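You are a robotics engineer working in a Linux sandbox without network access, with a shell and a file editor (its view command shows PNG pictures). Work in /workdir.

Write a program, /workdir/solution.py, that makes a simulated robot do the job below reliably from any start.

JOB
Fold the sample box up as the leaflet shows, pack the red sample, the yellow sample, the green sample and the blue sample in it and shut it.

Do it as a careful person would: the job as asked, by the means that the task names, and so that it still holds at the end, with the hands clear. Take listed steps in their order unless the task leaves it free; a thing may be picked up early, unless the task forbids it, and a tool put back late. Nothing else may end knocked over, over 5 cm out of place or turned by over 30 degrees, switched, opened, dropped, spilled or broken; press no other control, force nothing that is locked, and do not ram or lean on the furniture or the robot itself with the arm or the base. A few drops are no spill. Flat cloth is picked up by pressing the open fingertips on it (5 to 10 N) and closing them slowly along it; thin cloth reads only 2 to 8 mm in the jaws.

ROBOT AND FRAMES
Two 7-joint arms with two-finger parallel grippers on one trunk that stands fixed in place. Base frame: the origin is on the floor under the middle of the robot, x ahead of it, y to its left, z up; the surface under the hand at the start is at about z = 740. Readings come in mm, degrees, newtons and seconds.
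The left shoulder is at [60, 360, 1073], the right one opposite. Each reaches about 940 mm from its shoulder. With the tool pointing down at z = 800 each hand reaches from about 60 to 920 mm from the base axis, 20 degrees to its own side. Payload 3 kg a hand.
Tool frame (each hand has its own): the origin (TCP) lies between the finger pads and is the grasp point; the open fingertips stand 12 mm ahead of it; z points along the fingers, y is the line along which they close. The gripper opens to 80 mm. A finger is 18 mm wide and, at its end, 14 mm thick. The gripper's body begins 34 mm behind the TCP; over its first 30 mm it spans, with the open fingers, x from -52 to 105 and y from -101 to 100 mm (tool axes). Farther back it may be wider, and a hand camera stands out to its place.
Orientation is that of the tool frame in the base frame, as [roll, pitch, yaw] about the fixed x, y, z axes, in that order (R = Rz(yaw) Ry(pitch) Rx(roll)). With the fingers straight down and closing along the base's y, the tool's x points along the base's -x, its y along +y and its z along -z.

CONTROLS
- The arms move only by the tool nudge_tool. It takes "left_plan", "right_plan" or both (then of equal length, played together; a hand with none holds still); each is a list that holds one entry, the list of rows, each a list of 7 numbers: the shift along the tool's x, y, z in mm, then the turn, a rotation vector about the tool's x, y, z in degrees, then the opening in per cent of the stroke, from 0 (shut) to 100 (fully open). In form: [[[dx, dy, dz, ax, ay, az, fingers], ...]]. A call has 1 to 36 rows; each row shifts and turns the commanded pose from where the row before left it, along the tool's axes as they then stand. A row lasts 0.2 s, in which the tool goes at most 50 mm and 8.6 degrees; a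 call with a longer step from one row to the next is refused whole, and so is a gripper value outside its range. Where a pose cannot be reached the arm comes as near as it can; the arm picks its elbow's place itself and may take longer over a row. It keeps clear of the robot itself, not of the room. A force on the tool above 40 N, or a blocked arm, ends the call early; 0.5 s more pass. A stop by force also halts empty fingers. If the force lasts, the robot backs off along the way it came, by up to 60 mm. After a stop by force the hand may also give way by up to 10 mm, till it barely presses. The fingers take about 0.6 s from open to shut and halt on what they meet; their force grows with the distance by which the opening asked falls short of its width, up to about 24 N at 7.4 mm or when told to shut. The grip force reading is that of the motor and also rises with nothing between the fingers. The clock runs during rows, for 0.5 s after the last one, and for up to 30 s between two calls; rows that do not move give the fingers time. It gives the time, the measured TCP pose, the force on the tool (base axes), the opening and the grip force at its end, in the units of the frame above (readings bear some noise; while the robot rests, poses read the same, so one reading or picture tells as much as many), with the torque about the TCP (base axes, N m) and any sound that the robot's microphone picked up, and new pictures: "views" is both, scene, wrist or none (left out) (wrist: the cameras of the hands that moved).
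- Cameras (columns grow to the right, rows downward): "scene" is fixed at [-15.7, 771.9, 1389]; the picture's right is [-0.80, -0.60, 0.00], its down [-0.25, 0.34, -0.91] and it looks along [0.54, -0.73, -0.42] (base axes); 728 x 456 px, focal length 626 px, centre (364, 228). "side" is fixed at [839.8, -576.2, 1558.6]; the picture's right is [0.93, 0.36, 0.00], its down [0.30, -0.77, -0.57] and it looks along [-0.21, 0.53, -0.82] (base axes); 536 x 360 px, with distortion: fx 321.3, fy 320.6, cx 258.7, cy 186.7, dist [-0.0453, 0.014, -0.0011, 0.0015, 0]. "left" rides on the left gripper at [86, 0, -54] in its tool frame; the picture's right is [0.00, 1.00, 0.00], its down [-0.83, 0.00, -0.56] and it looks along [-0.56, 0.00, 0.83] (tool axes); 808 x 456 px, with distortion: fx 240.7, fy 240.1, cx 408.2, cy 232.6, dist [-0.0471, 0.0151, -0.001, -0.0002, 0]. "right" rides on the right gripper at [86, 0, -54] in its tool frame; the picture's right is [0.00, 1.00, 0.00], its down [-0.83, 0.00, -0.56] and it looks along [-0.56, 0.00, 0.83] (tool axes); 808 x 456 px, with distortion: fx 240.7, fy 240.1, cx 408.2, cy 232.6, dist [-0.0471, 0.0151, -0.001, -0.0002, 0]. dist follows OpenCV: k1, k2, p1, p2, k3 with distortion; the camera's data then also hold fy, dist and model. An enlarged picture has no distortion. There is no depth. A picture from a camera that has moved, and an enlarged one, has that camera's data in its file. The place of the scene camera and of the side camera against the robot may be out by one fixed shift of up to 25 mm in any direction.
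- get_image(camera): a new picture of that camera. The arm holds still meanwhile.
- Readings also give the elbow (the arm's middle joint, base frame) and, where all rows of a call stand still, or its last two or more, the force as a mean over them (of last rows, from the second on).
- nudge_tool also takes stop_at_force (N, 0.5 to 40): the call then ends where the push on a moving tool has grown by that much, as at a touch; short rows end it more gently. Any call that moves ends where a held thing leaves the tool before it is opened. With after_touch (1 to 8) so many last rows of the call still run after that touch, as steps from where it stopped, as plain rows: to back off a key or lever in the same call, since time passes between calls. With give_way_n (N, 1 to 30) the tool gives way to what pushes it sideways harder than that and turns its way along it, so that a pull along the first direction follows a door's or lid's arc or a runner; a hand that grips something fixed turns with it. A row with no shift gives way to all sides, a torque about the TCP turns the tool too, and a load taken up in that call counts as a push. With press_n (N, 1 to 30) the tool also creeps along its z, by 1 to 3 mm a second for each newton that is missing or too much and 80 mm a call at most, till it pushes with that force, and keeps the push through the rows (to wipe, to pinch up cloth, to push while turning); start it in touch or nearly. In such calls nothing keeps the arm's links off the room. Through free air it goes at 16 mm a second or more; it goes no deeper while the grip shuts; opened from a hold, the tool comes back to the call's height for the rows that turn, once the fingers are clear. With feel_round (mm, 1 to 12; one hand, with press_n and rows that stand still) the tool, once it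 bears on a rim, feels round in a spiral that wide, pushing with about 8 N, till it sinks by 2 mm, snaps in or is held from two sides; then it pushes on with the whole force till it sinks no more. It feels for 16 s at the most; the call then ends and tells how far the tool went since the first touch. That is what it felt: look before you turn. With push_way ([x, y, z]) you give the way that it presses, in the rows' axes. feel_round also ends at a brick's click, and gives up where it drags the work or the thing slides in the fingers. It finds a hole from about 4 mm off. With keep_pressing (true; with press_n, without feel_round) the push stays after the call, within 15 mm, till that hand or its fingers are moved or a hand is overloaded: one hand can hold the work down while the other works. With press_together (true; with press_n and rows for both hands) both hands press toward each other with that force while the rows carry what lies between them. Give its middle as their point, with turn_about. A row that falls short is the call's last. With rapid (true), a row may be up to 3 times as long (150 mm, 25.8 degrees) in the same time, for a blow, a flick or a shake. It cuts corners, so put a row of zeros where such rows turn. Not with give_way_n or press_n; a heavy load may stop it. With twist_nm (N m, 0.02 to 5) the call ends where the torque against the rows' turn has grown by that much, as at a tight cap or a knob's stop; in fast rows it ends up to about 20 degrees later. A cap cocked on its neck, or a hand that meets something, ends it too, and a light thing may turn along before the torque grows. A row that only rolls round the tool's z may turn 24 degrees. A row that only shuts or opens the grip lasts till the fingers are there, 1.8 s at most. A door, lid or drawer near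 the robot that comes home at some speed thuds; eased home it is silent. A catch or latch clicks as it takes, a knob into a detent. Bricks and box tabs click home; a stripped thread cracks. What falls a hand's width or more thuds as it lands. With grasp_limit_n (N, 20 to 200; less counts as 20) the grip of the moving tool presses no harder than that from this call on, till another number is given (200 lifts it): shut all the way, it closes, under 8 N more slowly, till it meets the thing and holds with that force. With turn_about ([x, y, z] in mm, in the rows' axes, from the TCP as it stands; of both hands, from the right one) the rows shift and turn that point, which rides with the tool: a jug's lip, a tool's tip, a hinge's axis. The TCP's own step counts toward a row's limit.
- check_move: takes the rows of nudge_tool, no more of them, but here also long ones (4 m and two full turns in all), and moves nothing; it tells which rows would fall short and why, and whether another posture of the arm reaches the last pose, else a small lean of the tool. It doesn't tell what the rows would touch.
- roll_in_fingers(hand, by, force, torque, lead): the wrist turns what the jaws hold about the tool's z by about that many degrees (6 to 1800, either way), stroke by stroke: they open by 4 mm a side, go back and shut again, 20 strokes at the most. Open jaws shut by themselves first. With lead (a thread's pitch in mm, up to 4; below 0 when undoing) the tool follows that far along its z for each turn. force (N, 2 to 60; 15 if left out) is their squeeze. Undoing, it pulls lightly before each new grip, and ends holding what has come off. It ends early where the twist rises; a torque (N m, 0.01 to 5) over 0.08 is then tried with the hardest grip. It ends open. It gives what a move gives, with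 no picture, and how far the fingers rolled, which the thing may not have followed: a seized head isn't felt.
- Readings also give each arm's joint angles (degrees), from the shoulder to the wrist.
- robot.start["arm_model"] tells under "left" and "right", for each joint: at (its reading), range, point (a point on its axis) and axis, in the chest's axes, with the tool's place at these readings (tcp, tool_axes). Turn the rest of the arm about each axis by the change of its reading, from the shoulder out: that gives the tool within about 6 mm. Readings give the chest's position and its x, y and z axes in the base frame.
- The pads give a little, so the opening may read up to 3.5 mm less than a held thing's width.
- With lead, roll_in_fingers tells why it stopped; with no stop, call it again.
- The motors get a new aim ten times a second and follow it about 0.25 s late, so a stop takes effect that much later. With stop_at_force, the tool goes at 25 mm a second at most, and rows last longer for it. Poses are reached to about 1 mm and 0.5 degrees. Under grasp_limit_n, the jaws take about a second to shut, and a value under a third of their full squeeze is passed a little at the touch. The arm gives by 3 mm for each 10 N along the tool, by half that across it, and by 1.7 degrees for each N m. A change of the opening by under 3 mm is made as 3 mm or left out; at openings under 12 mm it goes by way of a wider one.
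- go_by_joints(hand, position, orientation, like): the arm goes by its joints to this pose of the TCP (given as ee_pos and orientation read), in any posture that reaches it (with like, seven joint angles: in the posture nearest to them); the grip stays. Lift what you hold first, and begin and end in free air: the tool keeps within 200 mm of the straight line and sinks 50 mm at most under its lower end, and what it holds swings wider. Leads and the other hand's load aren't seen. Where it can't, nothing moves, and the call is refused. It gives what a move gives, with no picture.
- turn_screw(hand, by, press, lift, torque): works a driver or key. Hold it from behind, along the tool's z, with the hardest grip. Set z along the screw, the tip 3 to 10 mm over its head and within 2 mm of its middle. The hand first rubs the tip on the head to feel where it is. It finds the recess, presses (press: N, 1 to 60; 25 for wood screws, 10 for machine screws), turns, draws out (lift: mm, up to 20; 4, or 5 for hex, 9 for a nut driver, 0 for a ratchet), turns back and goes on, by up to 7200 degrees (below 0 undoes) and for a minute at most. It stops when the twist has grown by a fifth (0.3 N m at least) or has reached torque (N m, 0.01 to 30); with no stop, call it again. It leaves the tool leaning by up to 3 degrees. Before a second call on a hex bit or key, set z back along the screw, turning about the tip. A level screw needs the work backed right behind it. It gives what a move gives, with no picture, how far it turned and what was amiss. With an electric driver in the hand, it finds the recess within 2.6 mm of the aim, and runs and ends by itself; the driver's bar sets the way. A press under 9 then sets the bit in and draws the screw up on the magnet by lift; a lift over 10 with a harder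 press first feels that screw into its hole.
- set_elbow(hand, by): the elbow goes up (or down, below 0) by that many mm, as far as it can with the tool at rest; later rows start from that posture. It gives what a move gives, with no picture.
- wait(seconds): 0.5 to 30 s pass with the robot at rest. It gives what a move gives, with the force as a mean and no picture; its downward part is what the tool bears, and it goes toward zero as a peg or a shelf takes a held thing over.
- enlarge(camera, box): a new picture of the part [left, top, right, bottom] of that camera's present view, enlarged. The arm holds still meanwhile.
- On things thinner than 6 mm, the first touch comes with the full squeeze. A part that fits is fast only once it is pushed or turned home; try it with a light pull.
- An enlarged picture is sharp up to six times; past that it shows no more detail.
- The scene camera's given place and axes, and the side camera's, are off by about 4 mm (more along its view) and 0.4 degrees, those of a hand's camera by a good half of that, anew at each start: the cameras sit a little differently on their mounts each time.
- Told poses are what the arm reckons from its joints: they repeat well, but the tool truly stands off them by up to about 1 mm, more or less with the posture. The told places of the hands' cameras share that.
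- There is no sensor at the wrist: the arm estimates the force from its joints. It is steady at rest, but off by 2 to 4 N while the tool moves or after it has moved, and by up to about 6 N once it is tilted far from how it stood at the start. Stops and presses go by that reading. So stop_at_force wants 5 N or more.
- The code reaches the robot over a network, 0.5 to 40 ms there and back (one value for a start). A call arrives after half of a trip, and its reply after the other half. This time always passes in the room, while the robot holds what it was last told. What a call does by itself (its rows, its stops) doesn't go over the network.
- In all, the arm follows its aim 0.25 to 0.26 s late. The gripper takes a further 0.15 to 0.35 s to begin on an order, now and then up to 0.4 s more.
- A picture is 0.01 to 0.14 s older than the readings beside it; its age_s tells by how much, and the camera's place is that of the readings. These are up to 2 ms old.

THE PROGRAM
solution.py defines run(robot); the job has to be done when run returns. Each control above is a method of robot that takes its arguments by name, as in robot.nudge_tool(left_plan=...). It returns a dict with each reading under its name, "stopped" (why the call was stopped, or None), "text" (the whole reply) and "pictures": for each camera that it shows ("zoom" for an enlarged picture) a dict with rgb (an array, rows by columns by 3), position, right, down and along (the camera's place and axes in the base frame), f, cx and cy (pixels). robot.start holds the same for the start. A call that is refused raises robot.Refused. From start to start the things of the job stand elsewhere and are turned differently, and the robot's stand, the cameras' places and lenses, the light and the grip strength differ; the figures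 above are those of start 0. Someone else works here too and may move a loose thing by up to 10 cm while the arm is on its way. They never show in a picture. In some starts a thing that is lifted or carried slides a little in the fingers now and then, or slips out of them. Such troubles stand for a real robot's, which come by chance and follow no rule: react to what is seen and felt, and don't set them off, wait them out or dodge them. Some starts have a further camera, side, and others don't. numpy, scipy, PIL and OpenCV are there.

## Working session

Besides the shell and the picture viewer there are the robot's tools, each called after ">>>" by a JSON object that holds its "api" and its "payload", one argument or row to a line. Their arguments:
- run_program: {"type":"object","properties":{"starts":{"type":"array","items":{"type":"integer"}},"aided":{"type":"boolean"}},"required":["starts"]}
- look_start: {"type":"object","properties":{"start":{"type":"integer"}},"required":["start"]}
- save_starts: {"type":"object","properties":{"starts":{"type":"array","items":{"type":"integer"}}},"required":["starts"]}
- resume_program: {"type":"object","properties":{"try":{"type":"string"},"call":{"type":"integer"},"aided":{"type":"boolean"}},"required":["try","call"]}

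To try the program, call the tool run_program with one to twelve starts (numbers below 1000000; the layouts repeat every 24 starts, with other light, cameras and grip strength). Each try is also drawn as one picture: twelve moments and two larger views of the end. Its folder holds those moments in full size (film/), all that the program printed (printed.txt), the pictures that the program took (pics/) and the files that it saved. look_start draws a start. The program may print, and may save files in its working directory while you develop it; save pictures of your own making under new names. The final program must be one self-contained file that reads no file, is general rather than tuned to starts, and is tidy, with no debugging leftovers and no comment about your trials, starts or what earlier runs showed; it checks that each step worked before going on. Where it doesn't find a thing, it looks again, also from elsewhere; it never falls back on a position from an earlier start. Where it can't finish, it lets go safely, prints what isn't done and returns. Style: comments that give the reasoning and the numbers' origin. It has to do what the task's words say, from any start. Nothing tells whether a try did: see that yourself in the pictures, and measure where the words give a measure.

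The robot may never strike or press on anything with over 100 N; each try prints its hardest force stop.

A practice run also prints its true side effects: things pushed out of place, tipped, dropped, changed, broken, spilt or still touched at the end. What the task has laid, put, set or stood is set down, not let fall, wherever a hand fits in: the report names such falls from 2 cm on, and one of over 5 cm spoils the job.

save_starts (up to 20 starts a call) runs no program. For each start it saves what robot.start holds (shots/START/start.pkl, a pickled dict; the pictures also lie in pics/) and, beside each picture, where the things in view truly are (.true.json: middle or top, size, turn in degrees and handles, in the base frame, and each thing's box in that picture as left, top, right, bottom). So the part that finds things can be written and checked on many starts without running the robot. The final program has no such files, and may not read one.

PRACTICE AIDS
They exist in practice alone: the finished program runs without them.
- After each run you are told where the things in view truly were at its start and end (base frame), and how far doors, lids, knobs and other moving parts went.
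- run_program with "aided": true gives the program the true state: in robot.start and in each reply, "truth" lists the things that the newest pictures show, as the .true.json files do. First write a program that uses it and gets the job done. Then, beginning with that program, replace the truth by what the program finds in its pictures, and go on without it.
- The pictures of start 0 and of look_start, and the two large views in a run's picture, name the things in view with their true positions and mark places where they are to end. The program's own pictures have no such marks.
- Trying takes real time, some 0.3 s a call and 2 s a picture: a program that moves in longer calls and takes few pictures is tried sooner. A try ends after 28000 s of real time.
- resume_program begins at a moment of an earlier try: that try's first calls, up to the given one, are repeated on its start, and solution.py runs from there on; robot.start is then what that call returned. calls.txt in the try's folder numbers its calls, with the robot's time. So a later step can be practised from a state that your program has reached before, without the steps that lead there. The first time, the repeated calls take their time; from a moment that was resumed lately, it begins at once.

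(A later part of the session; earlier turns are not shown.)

```bash
cd /workdir; ls; wc -l src/*
```

```text
__pycache__
all.sh
armfk.py
build.py
calls.py
core.py
dev.py
devlib.py
ed.py
guard.py
last.sh
lay.py
lib0.py
lib1.py
mk.sh
ortho.py
pics
reach.py
refit.py
resee.py
runs
shots
showsee.py
solution.py
spikes.py
spikes2.py
src
start0
steps.py
tools_list.py
v
wrap.txt
    11 src/00_head.py
    84 src/10_geometry.py
   166 src/20_box.py
    91 src/30_camera.py
   158 src/40_fit.py
   190 src/50_samples.py
    89 src/55_table.py
   261 src/60_rig.py
   261 src/65_plan.py
   161 src/70_look.py
   251 src/72_pack.py
   282 src/75_fold.py
   198 src/80_lid.py
    66 src/90_run.py
  2269 total
```

```bash
cd /workdir; cat src/80*; cat src/90*
```

```text
# ---------------------------------------------------------------------------
# The back wall and the lid with its wings and flap
# ---------------------------------------------------------------------------

HIGH = 230.0  # clears the lid when it stands up
# For the wings and the flap: a point on the crease, the way out, the way along the crease.
HEMS = {("wing", 1): (vec(LID_U, -216, 0), X, -Y), ("wing", -1): (vec(-LID_U, -216, 0), -X, -Y),
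        "flap": (vec(0, FLAP_V, 0), -Y, -X)}
LEANING = {"back": (-2, 95), "lid": (-4, 100)}


def raise_back(rig, work, length):
    """Tip the tray toward the left hand, so that the right gets a finger under the lid's end.

    length is how far that end lies from the back wall's crease.
    """
    def tipped(angle, opening=0):
        pivot, turn = vec(0, HALF_V + CARD / 2, 0), rot(X, -angle)
        return pivot + turn @ (vec(-20, 68.5, 40) - pivot), turn @ tool(0), opening

    axes, opening = tool(0, 40, -Y), 60 if rig.box["flap"] < 20 else 80

    def hook(v, z):
        """The tip of the lower pad at (v, z)."""
        return vec(20, v, z) - TIP * axes[:, 2] + opening / 2 * axes[:, 1], axes, opening

    def arc(angle, radius=length - 20):
        c, s = cos_sin(angle)
        return hook(-HALF_V - radius * c, radius * s)

    rig.hover("right", hook(-85 - length, 0), HIGH)
    come_over(rig, "left", tipped(0, 40), 110)
    rig.descend("left", tipped(0, 40))
    rig.grip("left", 0)
    if not 5 < rig.width("left") < 13:
        raise Trouble("the front wall is not in the jaws")
    # The hold serves to set the box square again, which the folding has nudged.
    rig.box = rig.box.changed({key: work[key] for key in PLACE})
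    rig.go("left", tipped(0), step=6, turn=3)
    rig.hover("right", hook(-85 - length, 0), HIGH)
    rig.go("left", *sweep(tipped, 0, 15, 5), step=5, turn=3)
    rig.go("right", hook(-80 - length, 75), step=20)
    rig.sync("right")
    under = 21 if rig.box["flap"] < 20 else 24
    hooked = 32 if rig.box["flap"] < 20 else 45
    rig.go("right", arc(under), *sweep(arc, under, hooked, 3), step=10)
    rig.go("left", *sweep(tipped, 15, 0, 5), (tipped(0)[0] - 3 * Z, None, None), step=4, turn=3)
    rig.go("right", *sweep(arc, hooked, 98, 12), step=12)
    rig.wait(SET_TIME)
    rig.go("right", *sweep(arc, 98, 37, 9), arc(37, length + 30), arc(50, length + 80), step=15)
    rig.grip("left", 50)
    rig.rise("left", 110, step=20)
    rig.box = rig.box.changed({"back": 41, "lid": 9})


def bend_in_air(rig, name):
    """Pinch a wing or the flap of the leaning lid and turn the hand about its crease."""
    hinge, outward, along = HEMS[name]
    # The fingers come 30 degrees off a wing's crease: any squarer, the arm would not reach.
    cone, aside = (90, 0) if name == "flap" else (30, FINGER_HALF)
    flip = 180 * (name == ("wing", -1))  # keeps the last joint off its end

    def pinch(back, angle, lift=0.0, opening=0):
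        c, s = cos_sin(angle)
        spoke = c * outward + s * Z
        c, s = cos_sin(cone)
        behind, x = c * along + s * spoke, s * along - c * spoke
        turn, shift = unfold({"back": back})["lid"]
        return (turn @ (hinge + 24 * spoke + lift * Z + TIP * behind - aside * x) + shift,
                turn @ np.stack([x, np.cross(x, behind), -behind], 1) @ rot(Z, flip), opening)

    rig.hover("right", pinch(35, 45, 60, 80), HIGH)
    hold_down(rig, "left", 0, 28, PIN["left"])
    # The open hand comes down half turned and a little too deep, so the lid meets its pad.
    lean = rig.box["back"] + 0.75 * rig.box["lid"] - 10
    rig.go("right", pinch(lean, 45, 60, 80), step=20)
    rig.sync("right")
    rig.go("right", pinch(lean, 45, 0, 80), step=10)
    rig.grip("right", 0)
    if not 0.5 < rig.width("right") < 6:
        raise Trouble("the card is not in the jaws")
    # By the flap, which comes last, the lid is laid down again.
    end = 0 if name == "flap" else 45
    rig.go("right", *sweep(pinch, (lean, 45), (end, 98), 8), step=12)
    rig.wait(5 if name == "flap" else 0.5)
    rig.grip("right", 50)
    rig.shift("right", -60 * rig.aimed("right")[1][:, 2], step=20)
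    rig.rise("left", 110, step=20)
    rig.box = rig.box.changed({name: 50, **({"back": 6, "lid": 5} if name == "flap" else {})})


def crease_on_table(rig, name):
    """Lay a wing or the flap over onto the lid with one fingertip, the table backing the lid."""
    hinge, outward, _ = HEMS[name]
    # A wing must keep 95 degrees to pass inside the side. The flap must keep under 90: the
    # box has no latch, and only the flap's spring against the front wall holds the lid.
    if name == "flap":
        axes, lead, furthest = tool(0), 2, 128
    else:
        axes, lead, furthest, hinge = tool(90), 5, 165, hinge + 36 * Y

    def pad(out, z):
        """The outer pad so far beyond the crease, its tip so far above it."""
        return hinge + (out - 25) * outward + (z + TIP + CARD / 2) * Z, axes, 50

    def against(angle):
        """Leading a little, since the pushed lid gives way."""
        c, s = cos_sin(angle)
        return pad(26 * c + CARD / 2 * s - lead * min(1, (180 - angle) / 60), 26 * s - CARD / 2 * c)

    rig.hover("right", pad(42, 0), 130)
    hold_down(rig, "left", 0, 28, PIN["left"])
    glance(rig, ["right"])
    # The pad takes the cut edge 10 mm above its tip, and by it draws the lid down flat.
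    edge = on_panel(name, rig.box.state, hinge + FLAP * outward) - hinge
    out, z = edge @ outward, edge[2] - CARD / 2 - 10
    rig.descend("right", pad(out + 16, z))
    rig.go("right", pad(out - 3, z), *sweep(against, 80, furthest, 8), step=4)
    rig.wait(SET_TIME)
    rig.go("right", *sweep(against, furthest, 90, 6), pad(12, 28), step=8)
    step_off(rig, "right", 100)
    rig.box = rig.box.changed({name: 0.59 * furthest})


def fold_lid(job):
    """Back wall up, wings and flap in. They set only on the table, so the wall goes up twice."""
    rig = job.rig
    work = job.work = job.work.changed({"x": np.clip(job.work["x"], *WING_REACH)})

    def leaning():
        return rig.box["back"] > 25

    insist(job, "raising the back wall", lambda: raise_back(rig, work, -FLAP_V + FLAP - HALF_V), leaning, LEANING, HIGH)
    for name in HEMS:
        insist(job, "bending a wing or the flap", lambda: bend_in_air(rig, name),
               lambda: rig.box[name] > 35, {**LEANING, name: (-4, 110)}, HIGH)
    for name, least in (("flap", 64), (("wing", 1), 91), (("wing", -1), 91)):
        insist(job, "creasing a wing or the flap", lambda: crease_on_table(rig, name),
               lambda: rig.box[name] > least, {name: (20, 130)})
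    insist(job, "raising the back wall", lambda: raise_back(rig, work, -FLAP_V - HALF_V), leaning, LEANING, HIGH)


def shut_lid(rig):
    """The right hand swings the lid over while the left steadies the box, then tucks the flap in."""
    def on_lid(back, lid, lean=30, radius=95):
        """The shut fingertips on the lid's outer face, so far from its crease."""
        axes = tool(90, lean, -Y)
        turn, shift = unfold({"back": back, "lid": lid})["lid"]
        point = turn @ vec(0, LID_V - radius, -CARD / 2) + shift
        return point - TIP * axes[:, 2] - 7.5 * abs(turn[:, 2] @ axes[:, 0]) * turn[:, 2], axes, 0

    def corner(v, z):
        """The left hand, leaning back, with its fingertips' lowest corner at (v, z)."""
        axes = tool(-90, 25, Y)
        return vec(0, v, z) - axes @ vec(-FINGER_HALF, 0, TIP), axes, 80

    def on_flap(angle):
        _, v, z = on_panel("flap", {"back": 90.5, "lid": 69, "flap": angle}, (0, FLAP_V - FLAP, -CARD / 2))
        return corner(v - 1.2, z - 2.7)

    # A lid that has been swung before is too limp to take the back wall quite up with it. The
    # fingers then start nearer its crease, to draw it along, and follow the flap further in.
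    back, lid = rig.box["back"] - 5, rig.box["lid"] - 4
    radius, tucked = (85, 108) if lid > 20 else (95, 102)
    start = back, lid, np.clip(80 - 0.52 * (back + lid), 30, 60), radius
    behind, axes, _ = on_lid(*start)
    rig.hover("right", (behind + vec(0, -45, 100), axes, 0), HIGH)
    hold_down(rig, "left", 0, 70, tool(-90, 45, Y), newtons=20, top=RIM)
    rig.go("right", (behind + vec(0, -45, 100), axes, 0), (behind + vec(0, -40, 5), axes, 0), step=20)
    rig.sync("right")
    upright = min(lid + 8, 58)
    rig.go("right", on_lid(*start), *sweep(on_lid, start, (88, upright, 30, 95), 8),
           *sweep(on_lid, (88, upright), (90.5, 58), 6), step=12)
    rig.box = rig.box.changed({"back": 48, "lid": 36})  # as it would spring back now
    # Straight up first: a finger that slid on the wall would drag the box along.
    rig.shift("left", 12 * Z, step=4)
    rig.shift("left", 40 * Y, step=10)
    rig.go("left", corner(95, 62), step=5)
    rig.go("right", on_lid(90.5, 69), step=6)
    rig.go("left", on_flap(rig.box["flap"]), *sweep(on_flap, rig.box["flap"], tucked, 5), step=3, hold=1)
    for angle in (75, 81):
        rig.go("right", on_lid(90, angle), step=4, hold=1)
        if rig.force("right")[2] > 15:
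            # Rising under the finger, the lid would push the box away: the left hand stops that.
            rig.go("left", corner(95, 62), corner(77, 25), step=5)
            rig.go("right", *sweep(on_lid, (90, 62, 30), (40, 28, 45), 8), step=12)
            raise Trouble("the lid jams")
    rig.shift("left", vec(0, 30, 10), step=10)
    rig.shift("left", vec(0, 60, 60), step=20)
    # A little past level: the lid comes up again by some degrees.
    for angle in (86, 90, 93, 96):
        rig.go("right", on_lid(90, angle), step=4, hold=1)
        if rig.force("right")[2] > 12:
            break
    rig.wait(SET_TIME)
    rig.go("right", on_lid(90, 88), on_lid(90, 80), step=2)
    rig.shift("right", vec(0, -50, 80), step=10)
    rig.box = rig.box.changed({"back": 88, "lid": 93, "flap": 86})
# ---------------------------------------------------------------------------
# The job
# ---------------------------------------------------------------------------

def get_ready(job):
    """Find everything, make room and slide the blank to where both arms can work on it."""
    rig = job.rig
    overview = survey(rig)
    job.table = Table(overview, rig.box)
    for name in HUES:
        if not job.see(name, overview):
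            search(job, name)
    job.table.map_heights(job.samples.values())
    job.work = choose_work_place(job.table, rig.box, job.samples.values())
    clear_the_way(job)
    slide_blank(job)
    stand_clear(rig, "right")
    rig.sink["left"] += feel_height(rig, "left", 0, 95, tool(-90))


def pack_all(job):
    """Pack the samples in their order, until one look into the box shows all four."""
    for _ in range(3):
        for name in HUES:
            pack(job, name)
        views = inspect(job.rig, LEANING, HIGH)
        for name in HUES:
            if not job.see(name, views):
                search(job, name)
        if all(job.is_packed(name) for name in HUES):
            return
    if not all(job.is_inside(name) for name in HUES):
        raise Trouble("the samples do not all stay in the box")


def shut(job):
    """Shut the lid until it is seen to stay so, within 8 degrees of level."""
    rig = job.rig
    for _ in range(4):
        try:
            shut_lid(rig)
        except Trouble as trouble:
            print(f"shutting the lid: {trouble}")
            let_go(rig)
        inspect(rig, LEANING, HIGH)
        if rig.box["back"] > 80 and rig.box["back"] + rig.box["lid"] > 172:
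            return
    raise Trouble("the lid does not stay shut")


def run(robot):
    job = Job(robot)
    steps = [("finding the things", lambda: get_ready(job)),
             ("folding the tray", lambda: fold_tray(job)),
             ("folding the lid", lambda: fold_lid(job)),
             ("packing the samples", lambda: pack_all(job)),
             ("shutting the lid", lambda: shut(job))]
    while steps:
        try:
            steps[0][1]()
        except Exception as trouble:  # whatever the cause, the hands have to let go
            print(f"Stopped at: {trouble}. Not done: {', '.join(what for what, _ in steps)}.")
            let_go(job.rig)
            return
        del steps[0]
    print("The box is folded, packed and shut.")
```

```bash
cd /workdir; for s in 107 113; do echo "=== $s"; grep -v '^\s*$' runs/089_start$s/printed.txt | tail -n 45 | cut -c1-260; done
```

```text
=== 107
#657 look2 ok 414/448 16s d(0.4,0.5,-0.4) NS85/90 BW46/45 LID1/1 FWG101/96
>> #657 pack['blue'] t=1443 real=1936
   left cost5 askew40 aside0 lean0 open60 (763,210)->(667,117,0)
   off [12.  -1.  14.6] 1 tilt 0  |620,-151,0 y1 t0
   left cost0 askew0 aside0 lean0 open50 (677,117)->(582,-130,1)
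   off [ 96.8 244.9  11.6] 0 tilt 0  |620,-151,0 y1 t0
#710 look2 ok 410/445 11s d(0.4,0.2,-0.4) NS85/90 BW46/45 LID1/1 FWG100/96
  #713 unwind right [-37. -25.  21.] -> [-18. -23.   2.] 
   left cost0 askew0 aside0 lean0 open50 (678,116)->(582,-130,1)
   off [ 97.8 244.1  11.6] 0 tilt 0  |620,-151,0 y1 t0
#743 look2 ok 394/431 7s d(0.4,0.3,-0.4) NS85/90 BW46/45 LID2/1 FWG100/96
  #746 unwind right [-32. -24.  15.] -> [-18. -23.   2.] 
   left cost0 askew0 aside0 lean0 open50 (678,115)->(582,-130,1)
   off [ 97.8 243.   11.6] -1 tilt 0  |620,-151,0 y1 t0
#776 look2 ok 406/445 7s d(0.4,0.4,-0.4) NS85/90 BW45/45 LID3/1 FWG100/96
  #779 unwind right [-32. -24.  16.] -> [-19. -23.   2.] 
   left cost0 askew0 aside0 lean0 open50 (678,114)->(582,-130,1)
   off [ 97.8 242.   11.6] -1 tilt 0  |620,-151,0 y1 t0
#809 look2 ok 407/440 7s d(0.4,0.6,-0.4) NS85/90 BW45/45 LID4/1 FWG101/96
  #812 unwind right [-32. -24.  16.] -> [-18. -23.   2.] 
   left cost0 askew0 aside0 lean0 open50 (679,113)->(582,-130,1)
   off [-1.2 -3.2 14.6] 0 tilt 0 BW45 |620,-151,0 y1 t0
#838 look2 ok 408/441 7s d(0.6,0.7,-0.4) NS85/90 BW45/45 LID2/1 FWG100/96
#844 look2 ok 411/443 7s d(0.4,0.4,-0.4) NS85/90 BW46/45 LID2/1 FWG100/96
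>> #844 shut_lid t=1798 real=2348
#847 look1 NONE 84/213 2s d(0.4,0.4,-0.4) NS85/90 FWG100/96
  #858 TXT ['left hand out of reach, approached as far as the arm can: row 7 (row 7: the arm would meet the other arm; short by 3.0 mm and 0.0 degrees)']
shutting the lid: the left hand cannot reach its place
#866 look2 ok 219/262 19s d(1.1,2.7,-0.8) NS86/90 NBE94/91 FW93/90 BW49/50 LID37/36 FWG100/96
>> #866 shut_lid t=1855 real=2435
#869 look1 NONE 76/227 2s d(1.1,2.7,-0.8) NS86/90 NBE94/91 FW93/90 FWG100/96
#896 look2 ok 184/292 8s d(0.2,3.7,0.0) NS86/90 NBE94/88 FBE92/88 FW94/90 BW49/52 LID56/52 FL86/32 FWG100/96
>> #896 shut_lid t=1939 real=2553
#899 look1 NONE 52/157 1s d(0.2,3.7,0.0) NS86/90 NBE94/88 FBE92/88 FW94/90 LID56/52 FL86/32 FWG100/96
  #910 TXT ['left hand out of reach, approached as far as the arm can: row 9 (row 9: the arm would meet the other arm; short by 3.0 mm and 0.0 degrees)']
shutting the lid: the left hand cannot reach its place
#918 look2 ok 268/384 8s d(1.0,3.7,-0.4) NS86/90 NBE94/88 FW94/89 BW41/44 LID54/52 FL86/46 FWG100/94
>> #918 shut_lid t=1993 real=2636
#921 look1 NONE 46/216 2s d(1.0,3.7,-0.4) NS86/90 NBE94/88 FW94/89 FL86/46 FWG100/94
  #932 TXT ['left hand out of reach, approached as far as the arm can: row 6 (row 6: the arm would meet the other arm; short by 3.0 mm and 0.0 degrees)']
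shutting the lid: the left hand cannot reach its place
  #937 unwind left [-110.   16.  121.] -> [15. -8. -4.] 
#941 look2 ok 272/393 8s d(0.7,3.3,-0.8) NS85/90 NBE94/89 FBE92/88 FW94/90 BW40/43 LID54/52 FL86/46 NW95/92 FWG100/92
Stopped at: the lid does not stay shut. Not done: shutting the lid.
END 943 NBE89 FBE88 BW43 LID52 FL46 NW92 FWG92 |623,-44,0 y0 t0 real=2735
=== 113
>> #486 raise_back t=1024 real=1374
   hand gap -8 at 499
#509 look2 ok 424/448 0s d(0.6,-0.1,0.5) NS87/90 BW45/45 LID3/1
>> #509 pack['red'] t=1082 real=1476
   right cost0 askew0 aside0 lean0 open50 (612,122)->(659,-174,181)
   off [-1.8  0.7 15.5] -1 tilt 0 BW45 |620,-151,0 y0 t0
#537 look2 ok 425/454 0s d(0.8,-0.5,0.5) NS86/90 BW46/45 LID2/1 FWG98/95
>> #537 pack['yellow'] t=1133 real=1535
   left cost1 askew0 aside0 lean10 open50 (748,191)->(659,-130,1)
   off [-4.6 -1.9 15.5] -1 tilt 0 BW45 |620,-151,0 y0 t0
#565 look2 ok 425/457 8s d(0.8,-0.1,0.5) NS86/90 BW45/45 LID2/1 FWG98/95
>> #565 pack['green'] t=1186 real=1603
  #568 unwind right [-35. -24.  18.] -> [-18. -23.   2.] 
   left cost0 askew0 aside0 lean0 open50 (732,107)->(583,-174,0)
   off [-2.  -1.6 15.5] 1 tilt 0 BW45 |620,-151,0 y0 t0
#594 look2 ok 422/454 14s d(0.9,-0.0,0.5) NS86/90 BW45/45 LID2/1 FWG99/95
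>> #594 pack['blue'] t=1252 real=1685
  #597 unwind right [-31. -24.  15.] -> [-18. -23.   2.] 
   left cost5 askew20 aside0 lean30 open60 (836,86)->(742,12,90)
   off [ 0.   0.  15.5] 1 tilt 0  |620,-151,0 y0 t0
   right cost0 askew0 aside0 lean0 open50 (741,11)->(583,-130,181)
   off [ 1.3  4.4 15.5] -1 tilt 0 BW45 |620,-151,0 y0 t0
#644 look2 ok 425/450 0s d(0.8,-0.2,0.6) NS86/90 BW45/45 LID2/1 FWG98/95
#650 look2 ok 423/452 1s d(0.9,-0.7,0.6) NS86/90 BW46/45 LID1/1 FWG99/95
>> #650 shut_lid t=1361 real=1809
#653 look1 NONE 76/206 4s d(0.9,-0.7,0.6) NS86/90 FWG99/95
shutting the lid: the lid jams
  #676 unwind right [-35.  16.  53.] -> [-4. 11. 21.] 
#677 look2 ok 238/340 21s d(1.1,-2.9,-0.1) NS86/90 FBE93/89 FW85/89 BW59/51 LID39/46 FL68/50 FWG99/94
>> #677 shut_lid t=1427 real=1926
#680 look1 NONE 71/191 5s d(1.1,-2.9,-0.1) NS86/90 FBE93/89 FW85/89 BW59/51 LID39/46 FL68/50 FWG99/94
  #704 unwind left [-61. -23.  80.] -> [22. -4. -0.] 
#708 look2 ok 187/267 10s d(0.8,-2.4,-0.3) NS86/90 NBE92/89 FBE93/88 WT80/89 IW101/90 BW58/52 LID51/55 FL86/2 FWG99/93
>> #708 shut_lid t=1504 real=2065
#711 look1 NONE 72/171 2s d(0.8,-2.4,-0.3) NS86/90 NBE92/89 FBE93/88 WT80/89 IW101/90 BW58/52 LID51/55 FL86/2 FWG99/93
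   hand gap 10 at 725
#740 look2 ok 280/326 8s d(1.4,-0.0,-0.4) NS86/90 NBE92/88 FBE93/89 WT80/92 IW101/87 BW54/52 LID58/59 FL91/-37 NW96/92 FWG99/94
>> #740 shut_lid t=1579 real=2204
#743 look1 NONE 63/170 2s d(1.4,-0.0,-0.4) NS86/90 NBE92/88 FBE93/89 WT80/92 IW101/87 FL91/-37 NW96/92 FWG99/94
   hand gap 10 at 757
#772 look2 NONE 26/315 27s d(-0.6,-131.0,0.6) NS86/90 WT80/93 IW101/86 BW88/47 LID93/57 FL86/-37 NW96/91 FWG99/94
#774 look2 NONE 30/304 25s d(-0.6,-131.0,0.6) NS86/90 WT80/93 IW101/86 BW88/47 LID93/57 FL86/-37 NW96/91 FWG99/94
#776 look2 NONE 26/213 26s d(-0.6,-131.0,0.6) NS86/90 WT80/93 IW101/86 BW88/47 LID93/57 FL86/-37 NW96/91 FWG99/94
Stopped at: the box is not to be seen. Not done: shutting the lid.
END 778 NBE91 FBE91 BW47 LID57 FL-37 NW91 FWG94 |629,-17,0 y0 t0 real=2432
```

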